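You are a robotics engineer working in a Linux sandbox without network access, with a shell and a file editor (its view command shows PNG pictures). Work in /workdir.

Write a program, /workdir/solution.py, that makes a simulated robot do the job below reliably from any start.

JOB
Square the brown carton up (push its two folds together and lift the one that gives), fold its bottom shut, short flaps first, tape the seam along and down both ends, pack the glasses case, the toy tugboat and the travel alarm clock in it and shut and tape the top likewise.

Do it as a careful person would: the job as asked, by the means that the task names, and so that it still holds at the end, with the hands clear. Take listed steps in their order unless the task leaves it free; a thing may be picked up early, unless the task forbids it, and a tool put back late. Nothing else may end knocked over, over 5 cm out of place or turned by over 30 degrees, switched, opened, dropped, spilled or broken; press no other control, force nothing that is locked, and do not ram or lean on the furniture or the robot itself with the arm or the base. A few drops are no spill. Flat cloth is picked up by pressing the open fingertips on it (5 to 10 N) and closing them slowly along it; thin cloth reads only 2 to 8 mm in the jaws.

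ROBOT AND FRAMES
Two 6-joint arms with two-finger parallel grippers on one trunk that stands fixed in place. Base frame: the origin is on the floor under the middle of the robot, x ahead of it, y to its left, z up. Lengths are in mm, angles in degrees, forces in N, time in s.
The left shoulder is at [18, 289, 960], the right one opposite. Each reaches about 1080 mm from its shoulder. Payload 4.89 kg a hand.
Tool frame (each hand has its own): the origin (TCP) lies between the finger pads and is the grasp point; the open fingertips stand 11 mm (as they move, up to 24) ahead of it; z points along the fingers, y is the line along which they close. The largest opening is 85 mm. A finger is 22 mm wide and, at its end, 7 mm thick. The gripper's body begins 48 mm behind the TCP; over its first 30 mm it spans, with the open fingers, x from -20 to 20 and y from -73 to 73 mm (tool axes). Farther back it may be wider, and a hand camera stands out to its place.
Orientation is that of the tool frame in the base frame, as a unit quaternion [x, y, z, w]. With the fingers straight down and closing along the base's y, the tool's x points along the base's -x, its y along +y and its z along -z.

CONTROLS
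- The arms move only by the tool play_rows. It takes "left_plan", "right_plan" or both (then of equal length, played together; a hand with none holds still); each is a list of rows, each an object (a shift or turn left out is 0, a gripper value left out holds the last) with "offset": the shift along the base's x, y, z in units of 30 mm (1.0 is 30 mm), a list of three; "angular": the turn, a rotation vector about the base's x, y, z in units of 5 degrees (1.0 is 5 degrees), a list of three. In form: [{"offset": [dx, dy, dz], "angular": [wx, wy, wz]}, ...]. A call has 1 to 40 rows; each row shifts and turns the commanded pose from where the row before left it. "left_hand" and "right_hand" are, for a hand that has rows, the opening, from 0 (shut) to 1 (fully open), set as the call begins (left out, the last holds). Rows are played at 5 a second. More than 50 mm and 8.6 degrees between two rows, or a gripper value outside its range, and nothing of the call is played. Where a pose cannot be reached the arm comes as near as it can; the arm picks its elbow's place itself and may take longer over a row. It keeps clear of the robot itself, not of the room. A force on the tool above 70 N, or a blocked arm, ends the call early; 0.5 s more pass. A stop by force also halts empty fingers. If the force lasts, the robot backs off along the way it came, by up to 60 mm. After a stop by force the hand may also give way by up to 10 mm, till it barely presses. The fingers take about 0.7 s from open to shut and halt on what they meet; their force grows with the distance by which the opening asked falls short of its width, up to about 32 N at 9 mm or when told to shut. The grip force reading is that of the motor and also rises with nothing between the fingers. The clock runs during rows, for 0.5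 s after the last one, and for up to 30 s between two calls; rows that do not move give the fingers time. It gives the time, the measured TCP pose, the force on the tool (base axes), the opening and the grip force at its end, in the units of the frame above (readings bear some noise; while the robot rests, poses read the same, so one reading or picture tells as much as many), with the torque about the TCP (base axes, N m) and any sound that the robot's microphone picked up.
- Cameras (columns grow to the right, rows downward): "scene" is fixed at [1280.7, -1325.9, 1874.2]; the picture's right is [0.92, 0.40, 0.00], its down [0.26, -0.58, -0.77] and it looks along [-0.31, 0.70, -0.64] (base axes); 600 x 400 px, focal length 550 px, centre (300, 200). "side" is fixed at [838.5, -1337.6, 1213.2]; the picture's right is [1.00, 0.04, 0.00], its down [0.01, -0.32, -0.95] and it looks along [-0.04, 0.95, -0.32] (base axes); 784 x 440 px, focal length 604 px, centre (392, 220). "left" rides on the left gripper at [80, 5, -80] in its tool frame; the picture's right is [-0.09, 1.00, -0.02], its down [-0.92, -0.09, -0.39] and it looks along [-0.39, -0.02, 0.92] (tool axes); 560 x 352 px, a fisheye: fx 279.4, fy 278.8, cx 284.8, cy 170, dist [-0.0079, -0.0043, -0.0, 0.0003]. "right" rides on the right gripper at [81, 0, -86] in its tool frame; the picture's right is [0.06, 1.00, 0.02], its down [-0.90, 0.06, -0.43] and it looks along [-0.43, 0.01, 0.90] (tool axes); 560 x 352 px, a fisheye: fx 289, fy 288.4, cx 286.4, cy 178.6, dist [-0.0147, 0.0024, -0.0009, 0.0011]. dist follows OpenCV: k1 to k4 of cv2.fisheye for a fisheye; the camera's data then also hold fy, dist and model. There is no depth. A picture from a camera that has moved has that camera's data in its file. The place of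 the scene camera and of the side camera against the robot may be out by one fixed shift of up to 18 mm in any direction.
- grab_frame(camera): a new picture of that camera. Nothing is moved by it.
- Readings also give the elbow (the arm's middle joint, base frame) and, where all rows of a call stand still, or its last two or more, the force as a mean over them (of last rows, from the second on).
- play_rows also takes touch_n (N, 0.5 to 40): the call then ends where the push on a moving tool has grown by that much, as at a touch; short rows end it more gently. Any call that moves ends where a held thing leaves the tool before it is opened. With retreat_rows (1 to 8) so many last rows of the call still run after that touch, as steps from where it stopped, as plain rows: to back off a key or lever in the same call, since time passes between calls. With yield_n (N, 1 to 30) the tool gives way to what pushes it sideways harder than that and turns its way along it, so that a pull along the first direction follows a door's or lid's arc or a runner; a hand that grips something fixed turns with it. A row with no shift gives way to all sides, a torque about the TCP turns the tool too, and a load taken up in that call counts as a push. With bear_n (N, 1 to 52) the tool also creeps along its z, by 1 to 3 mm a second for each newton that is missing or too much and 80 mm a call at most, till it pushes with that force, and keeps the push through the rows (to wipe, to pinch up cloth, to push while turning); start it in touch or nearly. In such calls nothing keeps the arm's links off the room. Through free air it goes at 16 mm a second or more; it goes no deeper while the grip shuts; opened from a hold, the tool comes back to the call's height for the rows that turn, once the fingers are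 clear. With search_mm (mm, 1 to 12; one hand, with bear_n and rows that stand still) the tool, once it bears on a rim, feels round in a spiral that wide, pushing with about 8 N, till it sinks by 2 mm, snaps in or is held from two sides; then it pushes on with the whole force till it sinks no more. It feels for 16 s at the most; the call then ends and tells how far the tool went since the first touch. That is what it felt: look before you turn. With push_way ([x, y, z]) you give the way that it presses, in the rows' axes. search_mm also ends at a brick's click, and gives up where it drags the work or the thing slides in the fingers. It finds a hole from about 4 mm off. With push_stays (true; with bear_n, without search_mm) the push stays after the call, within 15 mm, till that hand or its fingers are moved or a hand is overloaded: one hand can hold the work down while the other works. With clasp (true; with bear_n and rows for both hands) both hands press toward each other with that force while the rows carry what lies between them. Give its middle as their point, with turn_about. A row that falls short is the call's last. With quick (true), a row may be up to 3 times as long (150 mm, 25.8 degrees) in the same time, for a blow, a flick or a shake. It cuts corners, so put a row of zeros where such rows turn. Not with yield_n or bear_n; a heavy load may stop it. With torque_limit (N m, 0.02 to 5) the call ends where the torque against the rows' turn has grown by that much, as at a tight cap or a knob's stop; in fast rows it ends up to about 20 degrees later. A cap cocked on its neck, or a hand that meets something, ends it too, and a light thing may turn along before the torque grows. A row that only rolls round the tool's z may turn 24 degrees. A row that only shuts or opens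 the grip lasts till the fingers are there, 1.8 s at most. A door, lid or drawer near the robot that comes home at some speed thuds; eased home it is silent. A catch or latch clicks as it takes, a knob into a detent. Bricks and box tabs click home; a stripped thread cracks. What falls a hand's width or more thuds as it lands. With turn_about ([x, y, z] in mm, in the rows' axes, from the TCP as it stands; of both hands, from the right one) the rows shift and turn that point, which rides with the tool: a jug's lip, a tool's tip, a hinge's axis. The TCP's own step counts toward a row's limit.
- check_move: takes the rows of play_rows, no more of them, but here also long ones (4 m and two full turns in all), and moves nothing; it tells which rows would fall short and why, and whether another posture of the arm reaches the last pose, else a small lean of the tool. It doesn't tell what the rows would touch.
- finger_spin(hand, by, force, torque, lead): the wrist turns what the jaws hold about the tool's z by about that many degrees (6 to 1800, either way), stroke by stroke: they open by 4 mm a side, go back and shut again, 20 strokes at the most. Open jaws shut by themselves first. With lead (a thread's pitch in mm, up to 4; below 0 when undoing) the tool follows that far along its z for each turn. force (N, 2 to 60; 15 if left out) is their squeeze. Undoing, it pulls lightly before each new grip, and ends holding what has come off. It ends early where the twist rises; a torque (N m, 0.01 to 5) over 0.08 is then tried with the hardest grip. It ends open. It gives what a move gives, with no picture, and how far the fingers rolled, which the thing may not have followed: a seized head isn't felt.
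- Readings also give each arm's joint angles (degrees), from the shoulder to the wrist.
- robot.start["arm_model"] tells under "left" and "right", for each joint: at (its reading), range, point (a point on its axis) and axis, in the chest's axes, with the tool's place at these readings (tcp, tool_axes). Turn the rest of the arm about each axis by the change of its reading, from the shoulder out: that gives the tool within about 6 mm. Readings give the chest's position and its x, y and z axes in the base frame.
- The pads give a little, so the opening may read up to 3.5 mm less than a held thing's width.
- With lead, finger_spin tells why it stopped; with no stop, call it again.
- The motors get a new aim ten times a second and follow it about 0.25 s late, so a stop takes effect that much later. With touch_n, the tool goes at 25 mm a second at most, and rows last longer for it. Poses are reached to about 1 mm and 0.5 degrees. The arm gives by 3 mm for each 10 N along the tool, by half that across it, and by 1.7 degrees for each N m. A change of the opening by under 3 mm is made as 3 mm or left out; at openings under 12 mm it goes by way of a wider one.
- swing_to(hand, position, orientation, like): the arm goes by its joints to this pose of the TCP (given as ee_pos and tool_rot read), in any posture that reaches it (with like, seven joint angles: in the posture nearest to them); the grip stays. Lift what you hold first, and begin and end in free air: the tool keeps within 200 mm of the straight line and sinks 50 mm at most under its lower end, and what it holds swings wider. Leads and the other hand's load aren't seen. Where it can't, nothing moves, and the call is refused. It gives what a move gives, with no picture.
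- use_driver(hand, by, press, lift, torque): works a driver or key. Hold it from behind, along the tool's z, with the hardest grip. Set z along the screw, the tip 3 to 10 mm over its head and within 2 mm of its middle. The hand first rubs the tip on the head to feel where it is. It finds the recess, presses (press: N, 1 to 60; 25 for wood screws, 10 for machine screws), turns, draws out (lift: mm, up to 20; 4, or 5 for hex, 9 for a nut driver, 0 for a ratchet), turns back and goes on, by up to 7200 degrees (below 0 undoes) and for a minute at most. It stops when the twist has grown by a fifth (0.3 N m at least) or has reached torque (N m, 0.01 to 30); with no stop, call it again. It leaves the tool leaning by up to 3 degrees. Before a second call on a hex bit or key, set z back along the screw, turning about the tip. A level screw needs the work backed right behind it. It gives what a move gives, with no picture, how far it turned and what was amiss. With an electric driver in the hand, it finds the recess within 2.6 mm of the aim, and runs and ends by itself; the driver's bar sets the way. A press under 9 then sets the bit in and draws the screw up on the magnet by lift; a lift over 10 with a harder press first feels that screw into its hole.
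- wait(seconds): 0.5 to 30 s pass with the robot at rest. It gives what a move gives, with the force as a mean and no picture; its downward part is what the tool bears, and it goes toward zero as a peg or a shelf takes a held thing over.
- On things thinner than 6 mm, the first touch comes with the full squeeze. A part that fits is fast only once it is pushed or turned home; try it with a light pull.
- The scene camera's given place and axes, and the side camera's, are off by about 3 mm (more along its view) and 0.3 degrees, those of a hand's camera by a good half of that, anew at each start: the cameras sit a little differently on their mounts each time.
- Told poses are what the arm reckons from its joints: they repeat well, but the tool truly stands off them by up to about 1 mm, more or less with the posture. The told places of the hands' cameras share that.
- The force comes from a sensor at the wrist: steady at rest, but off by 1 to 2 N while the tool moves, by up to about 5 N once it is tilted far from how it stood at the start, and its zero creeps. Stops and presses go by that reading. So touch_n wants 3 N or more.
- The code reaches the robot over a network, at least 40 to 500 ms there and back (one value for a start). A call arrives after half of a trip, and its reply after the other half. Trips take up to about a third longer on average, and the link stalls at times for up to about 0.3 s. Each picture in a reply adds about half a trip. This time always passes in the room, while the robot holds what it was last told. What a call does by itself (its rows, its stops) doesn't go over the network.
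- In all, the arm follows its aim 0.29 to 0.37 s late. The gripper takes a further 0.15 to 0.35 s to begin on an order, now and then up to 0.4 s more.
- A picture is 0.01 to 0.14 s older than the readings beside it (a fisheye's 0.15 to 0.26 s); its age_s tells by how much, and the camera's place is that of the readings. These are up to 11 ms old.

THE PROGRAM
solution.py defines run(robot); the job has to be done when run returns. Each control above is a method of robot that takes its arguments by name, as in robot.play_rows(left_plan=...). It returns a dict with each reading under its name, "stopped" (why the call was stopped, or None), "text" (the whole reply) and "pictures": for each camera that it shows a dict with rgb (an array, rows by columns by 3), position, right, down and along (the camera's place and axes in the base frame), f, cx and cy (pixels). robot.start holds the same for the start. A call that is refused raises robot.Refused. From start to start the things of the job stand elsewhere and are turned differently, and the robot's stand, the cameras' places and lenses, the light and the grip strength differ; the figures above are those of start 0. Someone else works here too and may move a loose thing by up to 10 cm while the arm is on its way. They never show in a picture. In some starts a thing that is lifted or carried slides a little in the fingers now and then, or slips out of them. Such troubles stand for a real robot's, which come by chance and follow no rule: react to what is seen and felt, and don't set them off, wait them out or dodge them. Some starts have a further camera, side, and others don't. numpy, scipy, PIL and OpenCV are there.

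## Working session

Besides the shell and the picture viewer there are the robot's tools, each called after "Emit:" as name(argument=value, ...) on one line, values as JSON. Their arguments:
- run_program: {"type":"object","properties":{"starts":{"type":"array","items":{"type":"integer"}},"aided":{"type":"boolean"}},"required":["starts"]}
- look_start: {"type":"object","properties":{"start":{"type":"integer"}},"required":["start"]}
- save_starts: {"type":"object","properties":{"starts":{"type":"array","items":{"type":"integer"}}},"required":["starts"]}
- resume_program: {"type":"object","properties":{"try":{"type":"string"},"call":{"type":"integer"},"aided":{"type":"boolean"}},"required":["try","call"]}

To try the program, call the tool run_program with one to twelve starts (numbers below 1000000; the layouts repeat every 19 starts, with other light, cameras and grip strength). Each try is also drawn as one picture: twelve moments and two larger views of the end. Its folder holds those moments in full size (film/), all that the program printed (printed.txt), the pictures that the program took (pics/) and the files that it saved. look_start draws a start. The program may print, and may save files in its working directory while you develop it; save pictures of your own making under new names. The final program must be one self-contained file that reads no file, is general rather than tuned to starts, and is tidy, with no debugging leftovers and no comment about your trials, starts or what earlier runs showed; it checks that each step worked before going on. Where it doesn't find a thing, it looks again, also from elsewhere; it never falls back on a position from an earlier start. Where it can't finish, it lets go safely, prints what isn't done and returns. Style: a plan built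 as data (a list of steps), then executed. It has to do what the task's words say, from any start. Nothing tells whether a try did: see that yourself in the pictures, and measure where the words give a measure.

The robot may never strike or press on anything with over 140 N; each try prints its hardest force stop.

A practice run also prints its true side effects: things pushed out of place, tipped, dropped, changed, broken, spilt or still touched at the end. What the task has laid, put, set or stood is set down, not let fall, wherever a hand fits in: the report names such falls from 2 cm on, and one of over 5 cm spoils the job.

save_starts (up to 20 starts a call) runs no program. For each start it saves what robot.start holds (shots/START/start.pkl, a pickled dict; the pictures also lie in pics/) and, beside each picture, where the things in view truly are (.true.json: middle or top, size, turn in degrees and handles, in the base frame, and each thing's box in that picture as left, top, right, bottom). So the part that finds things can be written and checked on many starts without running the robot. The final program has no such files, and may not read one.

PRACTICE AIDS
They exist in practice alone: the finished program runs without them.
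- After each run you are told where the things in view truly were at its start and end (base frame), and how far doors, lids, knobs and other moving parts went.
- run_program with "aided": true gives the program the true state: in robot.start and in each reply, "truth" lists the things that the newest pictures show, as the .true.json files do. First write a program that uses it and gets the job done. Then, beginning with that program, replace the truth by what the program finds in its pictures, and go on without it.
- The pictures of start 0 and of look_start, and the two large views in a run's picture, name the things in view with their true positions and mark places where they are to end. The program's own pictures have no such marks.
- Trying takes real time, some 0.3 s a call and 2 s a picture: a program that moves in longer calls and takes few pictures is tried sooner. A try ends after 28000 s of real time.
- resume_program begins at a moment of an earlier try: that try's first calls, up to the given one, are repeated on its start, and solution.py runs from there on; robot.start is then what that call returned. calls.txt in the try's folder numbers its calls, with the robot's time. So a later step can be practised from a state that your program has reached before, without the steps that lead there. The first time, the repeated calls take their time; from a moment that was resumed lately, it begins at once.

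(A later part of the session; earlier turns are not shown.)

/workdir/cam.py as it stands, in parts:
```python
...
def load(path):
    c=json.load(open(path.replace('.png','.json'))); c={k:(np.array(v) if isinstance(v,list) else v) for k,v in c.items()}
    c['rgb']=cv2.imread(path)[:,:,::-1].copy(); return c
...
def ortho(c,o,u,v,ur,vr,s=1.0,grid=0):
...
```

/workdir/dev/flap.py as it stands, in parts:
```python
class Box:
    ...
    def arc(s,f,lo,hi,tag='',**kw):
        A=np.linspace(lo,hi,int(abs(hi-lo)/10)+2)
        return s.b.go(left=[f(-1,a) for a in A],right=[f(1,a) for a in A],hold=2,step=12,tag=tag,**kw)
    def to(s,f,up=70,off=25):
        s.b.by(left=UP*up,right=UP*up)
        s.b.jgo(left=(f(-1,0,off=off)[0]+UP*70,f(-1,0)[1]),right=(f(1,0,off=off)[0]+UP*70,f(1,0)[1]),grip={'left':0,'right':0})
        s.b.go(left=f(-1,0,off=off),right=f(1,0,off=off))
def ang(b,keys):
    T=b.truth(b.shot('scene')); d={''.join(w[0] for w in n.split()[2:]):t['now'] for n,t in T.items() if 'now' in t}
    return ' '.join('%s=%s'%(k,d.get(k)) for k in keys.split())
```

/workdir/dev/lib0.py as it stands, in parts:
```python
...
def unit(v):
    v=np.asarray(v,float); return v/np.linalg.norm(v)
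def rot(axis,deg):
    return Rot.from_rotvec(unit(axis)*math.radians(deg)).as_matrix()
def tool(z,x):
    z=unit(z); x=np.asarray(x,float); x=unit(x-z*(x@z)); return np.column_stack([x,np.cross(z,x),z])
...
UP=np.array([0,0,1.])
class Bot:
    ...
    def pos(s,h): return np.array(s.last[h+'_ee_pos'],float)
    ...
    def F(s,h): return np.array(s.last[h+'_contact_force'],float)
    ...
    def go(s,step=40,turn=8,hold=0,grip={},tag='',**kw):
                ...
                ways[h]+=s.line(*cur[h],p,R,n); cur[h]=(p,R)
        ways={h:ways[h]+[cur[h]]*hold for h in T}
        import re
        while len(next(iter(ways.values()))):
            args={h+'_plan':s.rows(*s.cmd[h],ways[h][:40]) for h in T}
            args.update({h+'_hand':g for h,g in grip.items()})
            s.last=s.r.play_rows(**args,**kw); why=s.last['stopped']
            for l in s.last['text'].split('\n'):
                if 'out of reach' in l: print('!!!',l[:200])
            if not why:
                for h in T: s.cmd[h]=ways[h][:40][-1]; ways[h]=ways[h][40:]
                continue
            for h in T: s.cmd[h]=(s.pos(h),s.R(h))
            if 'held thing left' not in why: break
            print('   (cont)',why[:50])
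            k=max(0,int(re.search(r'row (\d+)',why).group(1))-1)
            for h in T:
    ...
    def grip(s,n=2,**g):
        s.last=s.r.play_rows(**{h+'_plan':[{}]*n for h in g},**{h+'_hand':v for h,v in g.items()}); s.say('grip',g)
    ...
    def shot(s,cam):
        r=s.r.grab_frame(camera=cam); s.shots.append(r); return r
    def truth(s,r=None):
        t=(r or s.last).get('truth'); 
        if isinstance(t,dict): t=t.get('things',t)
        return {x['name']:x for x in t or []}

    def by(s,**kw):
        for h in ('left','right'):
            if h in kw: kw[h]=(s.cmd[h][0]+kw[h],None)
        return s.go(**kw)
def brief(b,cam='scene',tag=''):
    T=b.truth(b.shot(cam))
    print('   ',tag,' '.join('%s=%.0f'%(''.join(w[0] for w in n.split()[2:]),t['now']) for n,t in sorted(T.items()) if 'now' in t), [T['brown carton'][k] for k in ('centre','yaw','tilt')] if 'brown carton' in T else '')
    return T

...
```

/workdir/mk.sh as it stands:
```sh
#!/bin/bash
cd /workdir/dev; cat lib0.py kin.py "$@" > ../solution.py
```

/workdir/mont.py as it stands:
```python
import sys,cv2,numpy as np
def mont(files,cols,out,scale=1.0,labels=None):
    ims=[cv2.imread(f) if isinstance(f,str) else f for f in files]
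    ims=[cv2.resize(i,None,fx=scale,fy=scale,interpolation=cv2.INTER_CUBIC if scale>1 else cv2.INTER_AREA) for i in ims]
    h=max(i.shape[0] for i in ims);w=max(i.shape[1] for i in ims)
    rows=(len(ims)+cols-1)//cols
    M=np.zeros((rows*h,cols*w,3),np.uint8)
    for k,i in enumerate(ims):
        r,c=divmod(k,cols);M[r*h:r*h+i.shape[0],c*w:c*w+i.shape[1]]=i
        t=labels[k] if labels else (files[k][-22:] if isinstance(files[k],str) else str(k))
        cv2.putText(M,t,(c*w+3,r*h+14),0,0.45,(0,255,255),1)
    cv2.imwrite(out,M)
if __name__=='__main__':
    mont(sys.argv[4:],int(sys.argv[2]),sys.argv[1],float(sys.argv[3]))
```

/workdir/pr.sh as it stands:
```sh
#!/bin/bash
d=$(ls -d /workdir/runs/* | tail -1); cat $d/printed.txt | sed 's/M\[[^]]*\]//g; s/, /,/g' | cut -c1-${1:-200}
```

Emit:
resume_program(try="011_start4", call=34, aided=true)

```text
start 4: the program ran to its end; ended at 134 s after 41 calls; force stops 0; side effects: lp carton back bottom is still touched; picture: runs/019_start4/film.png
truly, at the start (base frame, mm): brown carton middle [577.0, -6.0, 718.0], turned -94.0 degrees; glasses case middle [895.0, 138.0, 732.0], turned -50.0 degrees; brown carton inside top [535.0, -3.0, 794.0], turned -94.0 degrees; toy tugboat middle [861.0, 45.0, 738.0], turned 64.0 degrees; travel alarm clock middle [800.0, 132.0, 743.0], turned -133.0 degrees; leaflet middle [807.0, -292.0, 848.0], turned -126.0 degrees; brown carton back top flap middle [652.0, -161.0, 727.0], turned to 0.0 degrees (shut 90.0, open 0.0); brown carton back wall middle [566.0, -155.0, 727.0], turned to 178.0 degrees (shut 90.0, open 0.0); brown carton back bottom flap middle [480.0, -149.0, 727.0], turned to 0.0 degrees (shut 90.0, open 0.0); brown carton front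 top flap middle [663.0, -12.0, 718.0], turned to 0.0 degrees (shut 90.0, open 0.0); red tape gun middle [358.0, -361.0, 745.0], turned -52.0 degrees; brown carton left top flap middle [661.0, 23.0, 724.0], turned to 0.0 degrees (shut 90.0, open 0.0); brown carton left wall middle [579.0, 29.0, 724.0], turned to 2.0 degrees (shut 90.0, open 0.0); brown carton front bottom flap middle [490.0, 0.0, 718.0], turned to 0.0 degrees (shut 90.0, open 0.0)
truly, at the end (base frame, mm): brown carton middle [455.0, -3.0, 840.0], turned -96.0 degrees; glasses case middle [895.0, 138.0, 732.0], turned -50.0 degrees; brown carton inside top [532.0, -11.0, 881.0], turned -96.0 degrees; toy tugboat middle [861.0, 45.0, 738.0], turned 64.0 degrees; travel alarm clock middle [800.0, 132.0, 743.0], turned -133.0 degrees; brown carton left bottom flap middle [540.0, 64.0, 893.0], turned to 75.7 degrees (shut 90.0, open 0.0); brown carton left wall middle [543.0, 100.0, 839.0], turned to 89.8 degrees (shut 90.0, open 0.0); brown carton back bottom flap middle [601.0, -18.0, 924.0], turned to 11.6 degrees (shut 90.0, open 0.0); brown carton back wall middle [608.0, -18.0, 839.0], turned to 90.2 degrees (shut 90.0, open 0.0); brown carton front bottom flap middle [456.0, -3.0, 926.0], turned to 0.2 degrees (shut 90.0, open 0.0); brown carton left top flap middle [542.0, 100.0, 757.0], turned to 0.0 degrees (shut 90.0, open 0.0); brown carton right bottom flap middle [525.0, -85.0, 892.0], turned to 76.6 degrees (shut 90.0, open 0.0); brown carton back top flap middle [601.0, -18.0, 753.0], turned to 10.3 degrees (shut 90.0, open 0.0); brown carton right wall middle [521.0, -122.0, 839.0], turned to 89.8 degrees (shut 90.0, open 0.0); brown carton front top flap middle [455.0, -3.0, 753.0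], turned to 0.1 degrees (shut 90.0, open 0.0); brown carton right top flap middle [520.0, -122.0, 757.0], turned to -0.0 degrees (shut 90.0, open 0.0)
truly, parts that move: brown carton back top flap turns from 90 (shut) to 0 (open) degrees: 0 at the start, -0.1 to 10.3 on the way, 10.3 at the end; brown carton back wall turns from 90 (shut) to 0 (open) degrees: 178 at the start, 90 to 178 on the way, 90.2 at the end; brown carton back bottom flap turns from 90 (shut) to 0 (open) degrees: 0 at the start, 0 to 11.6 on the way, 11.6 at the end; brown carton front top flap turns from 90 (shut) to 0 (open) degrees: 0 at the start, 0 to 2.5 on the way, 0.1 at the end; brown carton left top flap turns from 90 (shut) to 0 (open) degrees: 0 at the start, 0 to 0 on the way, 0 at the end; brown carton left wall turns from 90 (shut) to 0 (open) degrees: 2 at the start, 2 to 90 on the way, 89.8 at the end; brown carton front bottom flap turns from 90 (shut) to 0 (open) degrees: 0 at the start, 0 to 0.2 on the way, 0.2 at the end; brown carton right bottom flap turns from 90 (shut) to 0 (open) degrees: -0 at the start, -0 to 128.5 on the way, 76.6 at the end
lbf=75.4 rbf=76.0
above t=92.0 l p[532.9, -7.5, 926.7] F[0.7, -0.4, -0.3] M[0.09, 0.1, 0.01] o85.1 | r p[697.9, -27.3, 959.3] F[-1.2, 1.3, 0.8] M[-0.2, -0.19, -0.01] o0.0 
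held t=93.9 l p[533.2, -6.7, 897.3] F[0.4, -0.6, 1.5] M[0.02, 0.09, 0.01] o85.1 
lbf=89.2 rbf=89.1
30 t=96.5 r p[646.4, -23.5, 957.7] F[0.6, 1.4, 0.8] M[-0.2, -0.09, 0.02] o0.0 
 t=96.5 l p[533.2, -6.7, 897.4] F[-0.3, -0.3, 1.8] M[0.08, 0.03, 0.01] o85.1 
60 t=98.6 r p[624.5, -21.9, 942.0] F[-0.3, 1.3, 1.6] M[-0.21, -0.18, -0.02] o0.0 
 t=98.6 l p[533.2, -6.7, 897.5] F[-0.1, -0.2, 2.0] M[0.08, 0.07, 0.02] o85.1 
90 t=100.7 r p[613.3, -21.8, 918.1] F[1.7, -0.8, 4.2] M[-0.13, 0.09, 0.1] o0.0 
 t=100.7 l p[532.5, -6.8, 897.0] F[-0.9, 1.0, 0.8] M[-0.09, 0.02, 0.07] o85.1 
lbf=89.2 rbf=89.3 bbf=6.5
     bbf=6 btf=-0 bw=91 fbf=0 ftf=2 lbf=89 ltf=0 lw=89 rbf=89 rtf=-0 rw=89 [[443.0, 8.0, 840.0], -98.0, 90]
30 t=110.2 l p[510.6, 2.9, 958.1] F[0.0, -0.4, -0.6] M[0.01, -0.02, 0.03] o0.0 
60 t=112.2 l p[532.2, 0.6, 941.9] F[0.3, -0.3, 0.0] M[0.05, 0.06, 0.0] o0.0 
90 t=114.3 l p[543.4, 1.0, 917.5] F[0.1, -0.2, 0.3] M[0.06, 0.04, 0.02] o0.0 
lbf=75.4 rbf=75.9 bbf=1.5 fbf=0.2
     bbf=2 btf=-0 bw=92 fbf=0 ftf=2 lbf=75 ltf=0 lw=88 rbf=76 rw=88 [[436.0, 11.0, 840.0], -99.0, 90]
above t=127.7 l p[583.8, 73.8, 926.0] F[-1.0, 1.0, 0.6] M[-0.08, -0.15, 0.1] o85.1 
held t=129.4 l p[586.2, 73.8, 917.0] F[-1.1, 1.3, 24.0] M[0.31, -0.53, 0.09] o85.1 
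lbf=75.4 rbf=75.9 bbf=1.6 fbf=0.2
held t=130.8 l p[586.9, 74.5, 914.1] F[0.4, 0.4, 32.3] M[0.45, -0.6, 0.04] o85.1 
lbf=75.4 rbf=76.3 bbf=11.3 fbf=0.2
held t=132.3 l p[588.3, 74.3, 913.8] F[0.5, 0.3, 37.5] M[0.53, -0.68, 0.03] o85.1 
lbf=75.5 rbf=76.4 bbf=11.4 fbf=0.2
held t=133.7 l p[588.0, 74.0, 913.6] F[1.4, 0.6, 41.8] M[0.55, -0.71, 0.02] o85.1 
lbf=75.6 rbf=76.5 bbf=11.6 fbf=0.2
     bbf=12 btf=10 bw=90 fbf=0 ftf=0 lbf=76 ltf=0 lw=90 rbf=77 rtf=-0 rw=90 [[455.0, -3.0, 840.0], -96.0, 90]
```

```bash
cd /workdir && ./pr.sh | head -19; tail -1 runs/019_start4/calls.txt
```

```text
lbf=75.4 rbf=76.0
above t=92.0 l p[532.9,-7.5,926.7] F[0.7,-0.4,-0.3]  o85.1 | r p[697.9,-27.3,959.3] F[-1.2,1.3,0.8]  o0.0 
held t=93.9 l p[533.2,-6.7,897.3] F[0.4,-0.6,1.5]  o85.1 
lbf=89.2 rbf=89.1
30 t=96.5 r p[646.4,-23.5,957.7] F[0.6,1.4,0.8]  o0.0 
 t=96.5 l p[533.2,-6.7,897.4] F[-0.3,-0.3,1.8]  o85.1 
60 t=98.6 r p[624.5,-21.9,942.0] F[-0.3,1.3,1.6]  o0.0 
 t=98.6 l p[533.2,-6.7,897.5] F[-0.1,-0.2,2.0]  o85.1 
90 t=100.7 r p[613.3,-21.8,918.1] F[1.7,-0.8,4.2]  o0.0 
 t=100.7 l p[532.5,-6.8,897.0] F[-0.9,1.0,0.8]  o85.1 
lbf=89.2 rbf=89.3 bbf=6.5
     bbf=6 btf=-0 bw=91 fbf=0 ftf=2 lbf=89 ltf=0 lw=89 rbf=89 rtf=-0 rw=89 [[443.0,8.0,840.0],-98.0,90]
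30 t=110.2 l p[510.6,2.9,958.1] F[0.0,-0.4,-0.6]  o0.0 
60 t=112.2 l p[532.2,0.6,941.9] F[0.3,-0.3,0.0]  o0.0 
90 t=114.3 l p[543.4,1.0,917.5] F[0.1,-0.2,0.3]  o0.0 
lbf=75.4 rbf=75.9 bbf=1.5 fbf=0.2
     bbf=2 btf=-0 bw=92 fbf=0 ftf=2 lbf=75 ltf=0 lw=88 rbf=76 rw=88 [[436.0,11.0,840.0],-99.0,90]
above t=127.7 l p[583.8,73.8,926.0] F[-1.0,1.0,0.6]  o85.1 
held t=129.4 l p[586.2,73.8,917.0] F[-1.1,1.3,24.0]  o85.1 
75 133.9 s grab_frame
```

```bash
cd /workdir
cat > dev/e10.py <<'E'
def close(b,B,over=125):
    u,v,c=B.u,B.v,B.c
    B.to(B.S); B.arc(B.S,0,over); b.last=b.r.wait(seconds=5); B.arc(B.S,over,60); print(ang(b,'lbf rbf'))
    b.by(left=UP*90-u*30,right=UP*90+u*150)
    Rh=tool(-unit(UP-v*0.15),-v); ph=c-v*50+UP*(44+1.75)-Rh@[0,0,11]
    def E(out,ang,up=0,lean=15):
        t=math.radians(ang); l=math.radians(lean)
        R=tool(-(UP*math.cos(l)+out*math.sin(l)),out)
        r=76-np.interp(ang,[0,15,35],[4,4,0])
        p=c+out*(76.75-r*math.sin(t))+UP*(48+r*math.cos(t)+1.75*math.sin(t)+up)
        return (p-R@np.array([np.interp(ang,[20,75],[0,-5]),0,21]),R)
    def fold(h,out):
        b.go(**{h:E(out,0,10)},hold=2,tag='over')
        for A in ([0],[5,10],[15,20],[25,30],[37,45],[52,60,68,75]):
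            b.go(**{h:[E(out,a) for a in A]},step=4,hold=2); print(A[-1],b.F(h),ang(b,'bbf fbf'),end=';')
        b.last=b.r.wait(seconds=5); print(); b.go(**{h:[E(out,a,3) for a in (60,45,30)]}); brief(b)
    b.jgo(left=(ph+UP*100,Rh),right=E(v,0,50),grip={'left':1,'right':0.6})
    b.go(left=(ph,Rh),step=12,hold=2,tag='held'); print(ang(b,'lbf rbf'))
    fold('right',v)
    b.by(right=UP*70+u*220)
    b.by(left=UP*100); b.go(left=E(-v,0,25),grip={'left':0.6}); fold('left',-v)
    b.by(left=UP*50)
    Rh=tool(-unit(UP-u*0.45),-u); ph=c-u*70+UP*(48+1.75)-Rh@[11,0,11]
    b.jgo(left=(ph+UP*90,Rh),grip={'left':1}); b.go(left=(ph+UP*45,Rh),hold=2)
    for z in (10,3,0,-2):
        b.go(left=(ph+UP*z,Rh),step=8,hold=2); print(z,b.F('left'),ang(b,'lbf rbf bbf fbf'))
    brief(b)
def run(robot):
    b=Bot(robot); b.quiet=True
    B=Box(b,[578,-11,840],-94)
    b.by(left=-B.u*40,right=B.u*40)
    close(b,B)
E
./mk.sh flap.py e10.py
```

```text
(no output)
```

Emit:
resume_program(try="011_start4", call=34, aided=true)

```text
start 4: the program ran to its end; ended at 156 s after 60 calls; force stops 0; side effects: lp carton back bottom is still touched; lp carton front bottom is still touched; picture: runs/020_start4/film.png
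truly, at the start (base frame, mm): brown carton middle [577.0, -6.0, 718.0], turned -94.0 degrees; glasses case middle [895.0, 138.0, 732.0], turned -50.0 degrees; brown carton inside top [535.0, -3.0, 794.0], turned -94.0 degrees; toy tugboat middle [861.0, 45.0, 738.0], turned 64.0 degrees; travel alarm clock middle [800.0, 132.0, 743.0], turned -133.0 degrees; leaflet middle [807.0, -292.0, 848.0], turned -126.0 degrees; brown carton back top flap middle [652.0, -161.0, 727.0], turned to 0.0 degrees (shut 90.0, open 0.0); brown carton back wall middle [566.0, -155.0, 727.0], turned to 178.0 degrees (shut 90.0, open 0.0); brown carton back bottom flap middle [480.0, -149.0, 727.0], turned to 0.0 degrees (shut 90.0, open 0.0); brown carton front top flap middle [663.0, -12.0, 718.0], turned to 0.0 degrees (shut 90.0, open 0.0); red tape gun middle [358.0, -361.0, 745.0], turned -52.0 degrees; brown carton left top flap middle [661.0, 23.0, 724.0], turned to 0.0 degrees (shut 90.0, open 0.0); brown carton left wall middle [579.0, 29.0, 724.0], turned to 2.0 degrees (shut 90.0, open 0.0); brown carton front bottom flap middle [490.0, 0.0, 718.0], turned to 0.0 degrees (shut 90.0, open 0.0)
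truly, at the end (base frame, mm): brown carton middle [498.0, -4.0, 840.0], turned -94.0 degrees; glasses case middle [895.0, 138.0, 732.0], turned -50.0 degrees; brown carton inside top [575.0, -9.0, 882.0], turned -94.0 degrees; toy tugboat middle [861.0, 45.0, 738.0], turned 64.0 degrees; travel alarm clock middle [800.0, 132.0, 743.0], turned -133.0 degrees; brown carton left bottom flap middle [579.0, 64.0, 885.0], turned to 89.1 degrees (shut 90.0, open 0.0); brown carton back bottom flap middle [614.0, -12.0, 897.0], turned to 76.7 degrees (shut 90.0, open 0.0); brown carton front bottom flap middle [536.0, -7.0, 894.0], turned to 80.4 degrees (shut 90.0, open 0.0); brown carton left wall middle [582.0, 102.0, 840.0], turned to 89.7 degrees (shut 90.0, open 0.0); brown carton back wall middle [651.0, -15.0, 840.0], turned to 90.3 degrees (shut 90.0, open 0.0); brown carton right bottom flap middle [570.0, -83.0, 885.0], turned to 89.0 degrees (shut 90.0, open 0.0); brown carton left top flap middle [582.0, 102.0, 757.0], turned to 0.0 degrees (shut 90.0, open 0.0); brown carton back top flap middle [651.0, -15.0, 754.0], turned to 0.6 degrees (shut 90.0, open 0.0); brown carton front top flap middle [499.0, -4.0, 754.0], turned to 1.3 degrees (shut 90.0, open 0.0); brown carton right wall middle [567.0, -121.0, 840.0], turned to 89.7 degrees (shut 90.0, open 0.0); brown carton right top flap middle [567.0, -121.0, 758.0], turned to -0.0 degrees (shut 90.0, open 0.0)
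truly, parts that move: brown carton back top flap turns from 90 (shut) to 0 (open) degrees: 0 at the start, -1.6 to 3.9 on the way, 0.6 at the end; brown carton back wall turns from 90 (shut) to 0 (open) degrees: 178 at the start, 90 to 178 on the way, 90.3 at the end; brown carton back bottom flap turns from 90 (shut) to 0 (open) degrees: 0 at the start, 0 to 76.7 on the way, 76.7 at the end; brown carton front top flap turns from 90 (shut) to 0 (open) degrees: 0 at the start, -2.4 to 5.4 on the way, 1.3 at the end; brown carton left top flap turns from 90 (shut) to 0 (open) degrees: 0 at the start, 0 to 0 on the way, 0 at the end; brown carton left wall turns from 90 (shut) to 0 (open) degrees: 2 at the start, 2 to 90 on the way, 89.7 at the end; brown carton front bottom flap turns from 90 (shut) to 0 (open) degrees: 0 at the start, -2.3 to 80.4 on the way, 80.4 at the end; brown carton right bottom flap turns from 90 (shut) to 0 (open) degrees: -0 at the start, -0 to 123.7 on the way, 89 at the end
lbf=72.4 rbf=73.0
held t=92.9 l p[526.8, -7.7, 897.2] F[1.4, -0.8, 2.7] M[0.16, 0.25, 0.03] o85.1 
lbf=90.2 rbf=90.5
over t=94.5 r p[660.0, -16.7, 989.7] F[0.4, 0.7, -0.3] M[-0.09, 0.07, 0.03] o50.8 
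0 [-0.2  0.3  6.7] bbf=0.2 fbf=-2.3;10 [2.7 0.2 7.8] bbf=8.7 fbf=-2.3;20 [ 3.6 -0.2  7.5] bbf=15.9 fbf=-1.5;30 [3.7 0.7 6.7] bbf=25.3 fbf=-1.5;45 [0.  0.3 8.5] bbf=40.4 fbf=-1.5;75 [0.3 0.6 4.3] bbf=73.6 fbf=-2.0;
     bbf=42 btf=0 bw=91 fbf=-2 ftf=2 lbf=90 ltf=0 lw=89 rbf=90 rtf=-0 rw=89 [[499.0, -4.0, 840.0], -94.0, 90]
over t=121.4 l p[495.8, -5.6, 990.7] F[1.1, -0.8, 0.1] M[0.13, 0.17, 0.04] o51.1 
0 [ 1.1 -0.3  7.3] bbf=40.9 fbf=-1.4;10 [-0.8 -1.3 10.4] bbf=40.8 fbf=6.1;20 [-1.5 -0.8 11.9] bbf=40.7 fbf=13.6;30 [-1.5 -1.  10.2] bbf=40.7 fbf=22.3;45 [ 2.  -1.1  9.1] bbf=40.6 fbf=40.4;75 [ 2.2 -0.4  4.5] bbf=40.6 fbf=74.3;
     bbf=41 btf=1 bw=90 fbf=42 ftf=1 lbf=86 ltf=0 lw=90 rbf=86 rtf=-0 rw=90 [[498.0, -4.0, 840.0], -94.0, 90]
10 [-0.6 -1.6 10.7] lbf=88.3 rbf=88.1 bbf=61.3 fbf=66.7
3 [-0.5 -2.4 13.6] lbf=88.8 rbf=88.6 bbf=70.0 fbf=74.5
0 [ 0.  -2.4 13.5] lbf=89.0 rbf=88.9 bbf=74.1 fbf=78.2
-2 [ 0.4 -2.6 13.3] lbf=89.1 rbf=89.0 bbf=76.7 fbf=80.4
     bbf=77 btf=1 bw=90 fbf=80 ftf=1 lbf=89 ltf=0 lw=90 rbf=89 rtf=-0 rw=90 [[498.0, -4.0, 840.0], -94.0, 90]
```

```bash
cd /workdir
tail -1 runs/020_start4/calls.txt
cat > dev/gun.py <<'E'
ROLLER=np.array([141.5,-50.5,0])
class Gun:
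    def __init__(s,b,al=45,at=-65,up=3):
        l=math.radians(al); s.b=b
        s.Rt=tool([math.sin(l),0,-math.cos(l)],[math.cos(l),0,math.sin(l)]); s.pt=np.array([at,-16.,up])
    def pick(s,g,yaw):
        b=s.b; G=rot(UP,yaw); p=np.array(g,float)+G@s.pt; R=G@s.Rt
        b.jgo(right=(p+UP*120,R),grip={'right':0.6}); b.go(right=(p,R),step=15,hold=2,tag='at gun')
        b.grip(n=8,right=0); b.by(right=UP*120,step=15,hold=3,tag='lifted')
    def pose(s,P,T,th):
        t=math.radians(th); w=np.cross(UP,T); nu=T*math.cos(t)-UP*math.sin(t); G=np.column_stack([nu,np.cross(w,nu),w])
        return (P+G@(s.pt-ROLLER),G@s.Rt)
E
cat > dev/e11.py <<'E'
def run(robot):
    b=Bot(robot); b.quiet=True
    B=Box(b,[575,-9,840],-94); u,v,c=B.u,B.v,B.c; T=-u
    for k in range(3):
        b.by(left=-UP*3,hold=2); print(b.pos('left'),b.F('left'),ang(b,'bbf fbf'))
    g=Gun(b); b.by(right=UP*60+u*100); g.pick([358,-361,745],-52); b.shot('right')
    P=c-T*(113.75+12+30)+UP*0
    b.jgo(right=g.pose(P+UP*60,T,60),tag='over'); b.go(right=g.pose(P,T,60),hold=3,tag='before')
    for cam in('scene','side','right'): r=b.shot(cam)
    print([t for n,t in b.truth(b.shot('scene')).items() if 'gun' in n or 'tape' in n])
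E
./mk.sh flap.py gun.py e11.py
```

```text
94 156.3 s grab_frame
```

Emit:
resume_program(try="020_start4", call=94, aided=true)

```text
start 4: the program ran to its end; ended at 187 s after 20 calls; force stops 1, the hardest at 70 N; side effects: lp carton back bottom is still touched; lp carton front bottom is still touched; picture: runs/021_start4/film.png
truly, at the start (base frame, mm): brown carton middle [577.0, -6.0, 718.0], turned -94.0 degrees; glasses case middle [895.0, 138.0, 732.0], turned -50.0 degrees; brown carton inside top [535.0, -3.0, 794.0], turned -94.0 degrees; toy tugboat middle [861.0, 45.0, 738.0], turned 64.0 degrees; travel alarm clock middle [800.0, 132.0, 743.0], turned -133.0 degrees; leaflet middle [807.0, -292.0, 848.0], turned -126.0 degrees; brown carton back top flap middle [652.0, -161.0, 727.0], turned to 0.0 degrees (shut 90.0, open 0.0); brown carton back wall middle [566.0, -155.0, 727.0], turned to 178.0 degrees (shut 90.0, open 0.0); brown carton back bottom flap middle [480.0, -149.0, 727.0], turned to 0.0 degrees (shut 90.0, open 0.0); brown carton front top flap middle [663.0, -12.0, 718.0], turned to 0.0 degrees (shut 90.0, open 0.0); red tape gun middle [358.0, -361.0, 745.0], turned -52.0 degrees; brown carton left top flap middle [661.0, 23.0, 724.0], turned to 0.0 degrees (shut 90.0, open 0.0); brown carton left wall middle [579.0, 29.0, 724.0], turned to 2.0 degrees (shut 90.0, open 0.0); brown carton front bottom flap middle [490.0, 0.0, 718.0], turned to 0.0 degrees (shut 90.0, open 0.0)
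truly, at the end (base frame, mm): brown carton middle [499.0, -4.0, 840.0], turned -94.0 degrees; glasses case middle [895.0, 138.0, 732.0], turned -50.0 degrees; brown carton inside top [576.0, -9.0, 882.0], turned -94.0 degrees; toy tugboat middle [861.0, 45.0, 738.0], turned 64.0 degrees; travel alarm clock middle [800.0, 132.0, 743.0], turned -133.0 degrees; brown carton left bottom flap middle [581.0, 64.0, 885.0], turned to 89.2 degrees (shut 90.0, open 0.0); brown carton back bottom flap middle [615.0, -12.0, 895.0], turned to 79.0 degrees (shut 90.0, open 0.0); brown carton front bottom flap middle [537.0, -7.0, 893.0], turned to 82.6 degrees (shut 90.0, open 0.0); brown carton left wall middle [583.0, 102.0, 840.0], turned to 89.8 degrees (shut 90.0, open 0.0); brown carton back wall middle [653.0, -15.0, 840.0], turned to 90.2 degrees (shut 90.0, open 0.0); brown carton right bottom flap middle [571.0, -83.0, 885.0], turned to 89.2 degrees (shut 90.0, open 0.0); brown carton left top flap middle [583.0, 102.0, 757.0], turned to 0.0 degrees (shut 90.0, open 0.0); brown carton back top flap middle [652.0, -15.0, 753.0], turned to 1.5 degrees (shut 90.0, open 0.0); brown carton front top flap middle [499.0, -4.0, 753.0], turned to 0.3 degrees (shut 90.0, open 0.0); brown carton right wall middle [569.0, -121.0, 840.0], turned to 89.8 degrees (shut 90.0, open 0.0); brown carton right top flap middle [568.0, -121.0, 757.0], turned to -0.0 degrees (shut 90.0, open 0.0)
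truly, parts that move: brown carton back top flap turns from 90 (shut) to 0 (open) degrees: 0 at the start, -1.6 to 3.9 on the way, 1.5 at the end; brown carton back wall turns from 90 (shut) to 0 (open) degrees: 178 at the start, 90 to 178 on the way, 90.2 at the end; brown carton back bottom flap turns from 90 (shut) to 0 (open) degrees: 0 at the start, 0 to 90.2 on the way, 79 at the end; brown carton front top flap turns from 90 (shut) to 0 (open) degrees: 0 at the start, -2.4 to 5.4 on the way, 0.3 at the end; brown carton left top flap turns from 90 (shut) to 0 (open) degrees: 0 at the start, 0 to 0 on the way, 0 at the end; brown carton left wall turns from 90 (shut) to 0 (open) degrees: 2 at the start, 2 to 90 on the way, 89.8 at the end; brown carton front bottom flap turns from 90 (shut) to 0 (open) degrees: 0 at the start, -2.3 to 90.3 on the way, 82.6 at the end; brown carton right bottom flap turns from 90 (shut) to 0 (open) degrees: -0 at the start, -0 to 123.7 on the way, 89.2 at the end
[583.1  52.1 905.8] [-1.4 -2.  13.7] bbf=80.9 fbf=84.2
[583.4  52.  902.3] [-1.5 -2.6 13.6] bbf=86.3 fbf=88.6
[583.1  52.1 900.8] [-0.8 -1.8 14.8] bbf=88.9 fbf=90.3
!!! right hand out of reach, approached as far as the arm can: row 2 (row 2: joint 6 at its end (1 is at the shoulder); short by 21.0 mm and 1.0 degrees)
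at gun t=169.4 r p[310.4, -266.2, 758.9] F[-2.9, -2.2, 3.2] M[0.14, -0.16, 0.25] o55.6 stopped in row 8 (right hand): the force on the tool passed its limit 
grip t=172.7 r p[310.0, -267.4, 758.4] F[-2.1, -1.4, 1.9] M[0.05, -0.06, 0.27] o30.1 
   (cont) stopped in row 3 (right hand): the held thing left
lifted t=177.0 r p[310.0, -266.2, 879.6] F[-1.1, -2.9, -2.4] M[0.07, -0.25, 0.27] o30.1 
over t=184.7 r p[551.3, -297.3, 1062.4] F[-6.0, -1.7, 0.5] M[0.15, -0.46, -0.12] o30.1 
before t=186.3 r p[551.9, -296.9, 1002.0] F[-6.1, -1.5, 1.1] M[0.1, -0.41, -0.13] o30.1 
[]
```

```bash
cd /workdir && cat > last.sh <<'E'
#!/bin/bash
# last.sh N cols scale [pattern] : montage of the last N program pictures of the newest run
d=$(ls -d /workdir/runs/* | tail -1); python3 /workdir/mont.py /tmp/a.png $2 $3 $(ls $d/pics/*${4}.png | tail -$1); tail -1 $d/calls.txt
E
chmod +x last.sh; ./last.sh 4 2 1.0
```

```text
114 186.9 s grab_frame
```

View /tmp/a.png

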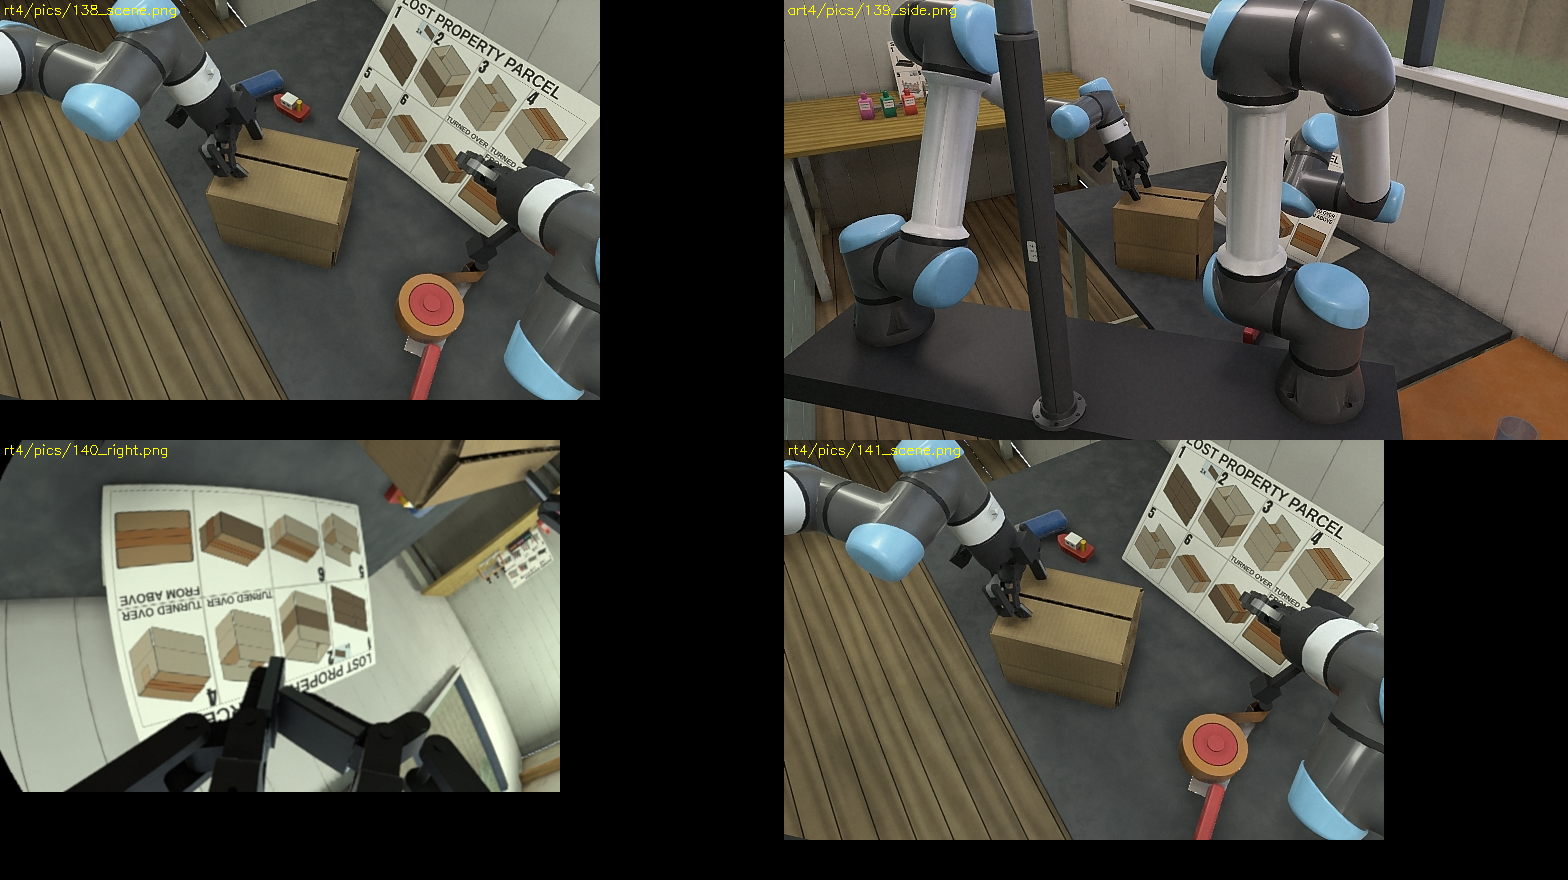

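```bash
cd /workdir
python3 - <<'E'
s=open('/workdir/dev/lib0.py').read()
s=s.replace("if 'out of reach' in l: print('!!!',l[:200])","if 'out of reach' in l: print('!!!',l[:200]); raise SystemExit")
open('/workdir/dev/lib0.py','w').write(s)
s=open('/workdir/dev/e11.py').read()
s=s.replace("b.by(right=UP*60+u*100); ","b.jgo(right=(np.array([420,-300,1100.]),tool(-UP,[0,-1,0]))); ")
s=s.replace("""    for k in range(3):
        b.by(left=-UP*3,hold=2); print(b.pos('left'),b.F('left'),ang(b,'bbf fbf'))
""","    b.by(left=-UP*9,step=3,hold=2); print(b.pos('left'),b.F('left'),ang(b,'bbf fbf'))\n")
open('/workdir/dev/e11.py','w').write(s)
E
./mk.sh flap.py gun.py e11.py
```

```text
(no output)
```

Emit:
resume_program(try="020_start4", call=94, aided=true)

```text
start 4: the program ran to its end; ended at 168 s after 6 calls; force stops 0; side effects: lp carton back bottom is still touched; lp carton front bottom is still touched; picture: runs/022_start4/film.png
truly, at the start (base frame, mm): brown carton middle [577.0, -6.0, 718.0], turned -94.0 degrees; glasses case middle [895.0, 138.0, 732.0], turned -50.0 degrees; brown carton inside top [535.0, -3.0, 794.0], turned -94.0 degrees; toy tugboat middle [861.0, 45.0, 738.0], turned 64.0 degrees; travel alarm clock middle [800.0, 132.0, 743.0], turned -133.0 degrees; leaflet middle [807.0, -292.0, 848.0], turned -126.0 degrees; brown carton back top flap middle [652.0, -161.0, 727.0], turned to 0.0 degrees (shut 90.0, open 0.0); brown carton back wall middle [566.0, -155.0, 727.0], turned to 178.0 degrees (shut 90.0, open 0.0); brown carton back bottom flap middle [480.0, -149.0, 727.0], turned to 0.0 degrees (shut 90.0, open 0.0); brown carton front top flap middle [663.0, -12.0, 718.0], turned to 0.0 degrees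 (shut 90.0, open 0.0); red tape gun middle [358.0, -361.0, 745.0], turned -52.0 degrees; brown carton left top flap middle [661.0, 23.0, 724.0], turned to 0.0 degrees (shut 90.0, open 0.0); brown carton left wall middle [579.0, 29.0, 724.0], turned to 2.0 degrees (shut 90.0, open 0.0); brown carton front bottom flap middle [490.0, 0.0, 718.0], turned to 0.0 degrees (shut 90.0, open 0.0)
truly, at the end (base frame, mm): brown carton middle [498.0, -4.0, 840.0], turned -94.0 degrees; glasses case middle [895.0, 138.0, 732.0], turned -50.0 degrees; brown carton inside top [575.0, -9.0, 882.0], turned -94.0 degrees; toy tugboat middle [861.0, 45.0, 738.0], turned 64.0 degrees; travel alarm clock middle [800.0, 132.0, 743.0], turned -133.0 degrees; brown carton left bottom flap middle [580.0, 64.0, 884.0], turned to 90.0 degrees (shut 90.0, open 0.0); brown carton back bottom flap middle [613.0, -12.0, 888.0], turned to 90.1 degrees (shut 90.0, open 0.0); brown carton front bottom flap middle [536.0, -7.0, 888.0], turned to 90.3 degrees (shut 90.0, open 0.0); brown carton left wall middle [582.0, 102.0, 840.0], turned to 89.8 degrees (shut 90.0, open 0.0); brown carton back wall middle [652.0, -15.0, 840.0], turned to 90.2 degrees (shut 90.0, open 0.0); brown carton right bottom flap middle [570.0, -83.0, 884.0], turned to 90.0 degrees (shut 90.0, open 0.0); red tape gun middle [360.0, -354.0, 745.0], turned -49.0 degrees; brown carton left top flap middle [582.0, 102.0, 757.0], turned to 0.0 degrees (shut 90.0, open 0.0); brown carton front top flap middle [499.0, -4.0, 753.0], turned to 0.9 degrees (shut 90.0, open 0.0); brown carton right wall middle [568.0, -121.0, 840.0], turned to 89.8 degrees (shut 90.0, open 0.0); brown carton right top flap middle [567.0, -121.0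, 757.0], turned to -0.0 degrees (shut 90.0, open 0.0)
truly, parts that move: brown carton back top flap turns from 90 (shut) to 0 (open) degrees: 0 at the start, 0 to 0.9 on the way, 0.9 at the end; brown carton back wall turns from 90 (shut) to 0 (open) degrees: 178 at the start, 90.2 to 178 on the way, 90.2 at the end; brown carton back bottom flap turns from 90 (shut) to 0 (open) degrees: 0 at the start, 0 to 90.1 on the way, 90.1 at the end; brown carton front top flap turns from 90 (shut) to 0 (open) degrees: 0 at the start, 0 to 1.3 on the way, 0.9 at the end; brown carton left top flap turns from 90 (shut) to 0 (open) degrees: 0 at the start, 0 to 0 on the way, 0 at the end; brown carton left wall turns from 90 (shut) to 0 (open) degrees: 2 at the start, 2 to 89.8 on the way, 89.8 at the end; brown carton front bottom flap turns from 90 (shut) to 0 (open) degrees: 0 at the start, 0 to 90.3 on the way, 90.3 at the end; brown carton left bottom flap turns from 90 (shut) to 0 (open) degrees: 89.1 at the start, 89.1 to 90 on the way, 90 at the end
[582.9  51.9 900.9] [-1.  -2.  15.8] bbf=88.9 fbf=90.3
!!! right hand out of reach, approached as far as the arm can: row 2 (row 2: the arm would meet the robot's body; short by 13.0 mm and 0.0 degrees)
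```

```bash
cd /workdir && ./last.sh 5 3 0.8
```

```text
100 167.7 s play_rows
```

View /tmp/a.png

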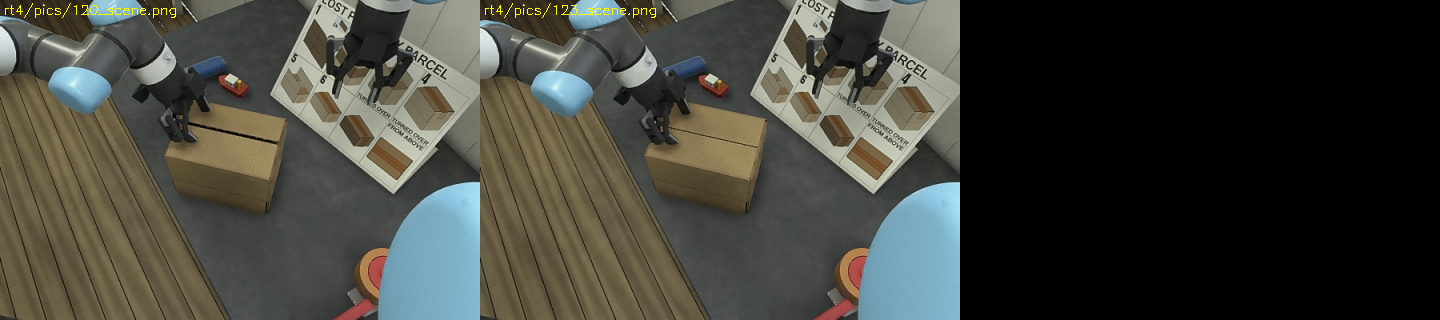

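```bash
cd /workdir && tail -7 runs/022_start4/calls.txt; sed -i 's/g=Gun(b);/g=Gun(b,al=10);/' dev/e11.py; ./mk.sh flap.py gun.py e11.py; python3 mont.py /tmp/b.png 2 1.0 $(ls runs/022_start4/film/*.png | tail -2)
```

```text
94 156.3 s grab_frame
95 157.4 s wait
96 159.1 s play_rows
97 159.2 s grab_frame
98 163.2 s play_rows
99 166.6 s play_rows
100 167.7 s play_rows
```

Emit:
resume_program(try="020_start4", call=94, aided=true)

```text
start 4: the program ran to its end; ended at 167 s after 6 calls; force stops 0; side effects: lp carton back bottom is still touched; lp carton front bottom is still touched; picture: runs/023_start4/film.png
truly, at the start (base frame, mm): brown carton middle [577.0, -6.0, 718.0], turned -94.0 degrees; glasses case middle [895.0, 138.0, 732.0], turned -50.0 degrees; brown carton inside top [535.0, -3.0, 794.0], turned -94.0 degrees; toy tugboat middle [861.0, 45.0, 738.0], turned 64.0 degrees; travel alarm clock middle [800.0, 132.0, 743.0], turned -133.0 degrees; leaflet middle [807.0, -292.0, 848.0], turned -126.0 degrees; brown carton back top flap middle [652.0, -161.0, 727.0], turned to 0.0 degrees (shut 90.0, open 0.0); brown carton back wall middle [566.0, -155.0, 727.0], turned to 178.0 degrees (shut 90.0, open 0.0); brown carton back bottom flap middle [480.0, -149.0, 727.0], turned to 0.0 degrees (shut 90.0, open 0.0); brown carton front top flap middle [663.0, -12.0, 718.0], turned to 0.0 degrees (shut 90.0, open 0.0); red tape gun middle [358.0, -361.0, 745.0], turned -52.0 degrees; brown carton left top flap middle [661.0, 23.0, 724.0], turned to 0.0 degrees (shut 90.0, open 0.0); brown carton left wall middle [579.0, 29.0, 724.0], turned to 2.0 degrees (shut 90.0, open 0.0); brown carton front bottom flap middle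 [490.0, 0.0, 718.0], turned to 0.0 degrees (shut 90.0, open 0.0)
truly, at the end (base frame, mm): brown carton middle [498.0, -4.0, 840.0], turned -94.0 degrees; glasses case middle [895.0, 138.0, 732.0], turned -50.0 degrees; brown carton inside top [575.0, -9.0, 882.0], turned -94.0 degrees; toy tugboat middle [861.0, 45.0, 738.0], turned 64.0 degrees; travel alarm clock middle [800.0, 132.0, 743.0], turned -133.0 degrees; brown carton left bottom flap middle [580.0, 64.0, 884.0], turned to 90.0 degrees (shut 90.0, open 0.0); brown carton back bottom flap middle [614.0, -12.0, 888.0], turned to 90.3 degrees (shut 90.0, open 0.0); brown carton front bottom flap middle [536.0, -7.0, 888.0], turned to 90.3 degrees (shut 90.0, open 0.0); brown carton left wall middle [583.0, 102.0, 840.0], turned to 89.8 degrees (shut 90.0, open 0.0); brown carton back wall middle [652.0, -15.0, 840.0], turned to 90.2 degrees (shut 90.0, open 0.0); red tape gun middle [360.0, -354.0, 745.0], turned -49.0 degrees; brown carton right bottom flap middle [570.0, -83.0, 884.0], turned to 90.0 degrees (shut 90.0, open 0.0); brown carton left top flap middle [583.0, 102.0, 757.0], turned to 0.0 degrees (shut 90.0, open 0.0); brown carton front top flap middle [499.0, -4.0, 753.0], turned to 0.9 degrees (shut 90.0, open 0.0); brown carton right wall middle [568.0, -121.0, 840.0], turned to 89.8 degrees (shut 90.0, open 0.0); brown carton right top flap middle [567.0, -121.0, 757.0], turned to -0.0 degrees (shut 90.0, open 0.0)
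truly, parts that move: brown carton back top flap turns from 90 (shut) to 0 (open) degrees: 0 at the start, 0 to 1 on the way, 1 at the end; brown carton back wall turns from 90 (shut) to 0 (open) degrees: 178 at the start, 90.2 to 178 on the way, 90.2 at the end; brown carton back bottom flap turns from 90 (shut) to 0 (open) degrees: 0 at the start, 0 to 90.3 on the way, 90.3 at the end; brown carton front top flap turns from 90 (shut) to 0 (open) degrees: 0 at the start, 0 to 1.3 on the way, 0.9 at the end; brown carton left top flap turns from 90 (shut) to 0 (open) degrees: 0 at the start, 0 to 0 on the way, 0 at the end; brown carton left wall turns from 90 (shut) to 0 (open) degrees: 2 at the start, 2 to 89.8 on the way, 89.8 at the end; brown carton front bottom flap turns from 90 (shut) to 0 (open) degrees: 0 at the start, 0 to 90.3 on the way, 90.3 at the end; brown carton left bottom flap turns from 90 (shut) to 0 (open) degrees: 89.1 at the start, 89.1 to 90 on the way, 90 at the end
[582.9  51.9 900.9] [-0.9 -2.  15.9] bbf=88.9 fbf=90.3
!!! right hand out of reach, approached as far as the arm can: row 4 (row 4: the arm would meet the robot's body; short by 15.0 mm and 0.0 degrees)
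```

```bash
cd /workdir && ./last.sh 5 3 0.8
```

```text
100 167.3 s play_rows
```

View /tmp/a.png

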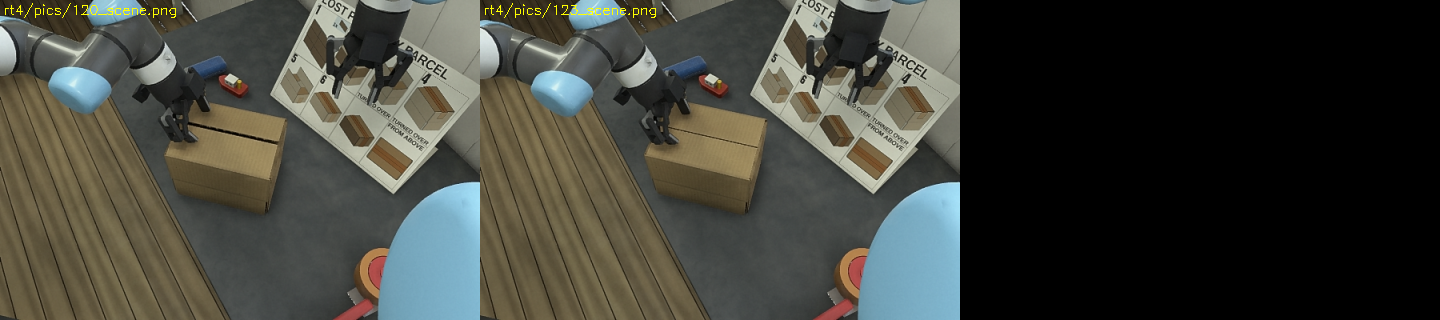

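```bash
cd /workdir && cat > /tmp/t.py <<'E'
import sys; sys.path.insert(0,'/workdir')
from cam import *
c=load('/workdir/runs/021_start4/pics/139_side.png')
np.set_printoptions(precision=0,suppress=True)
im=ortho(c,np.array([0,0,797.]),np.array([0,-1,0.]),np.array([1,0,0.]),(-650,650),(-250,350),0.9,50)
cv2.imwrite('/tmp/a.png',im); print(c['position'])
E
python3 /tmp/t.py
```

```text
[-771. -372. 1530.]
```

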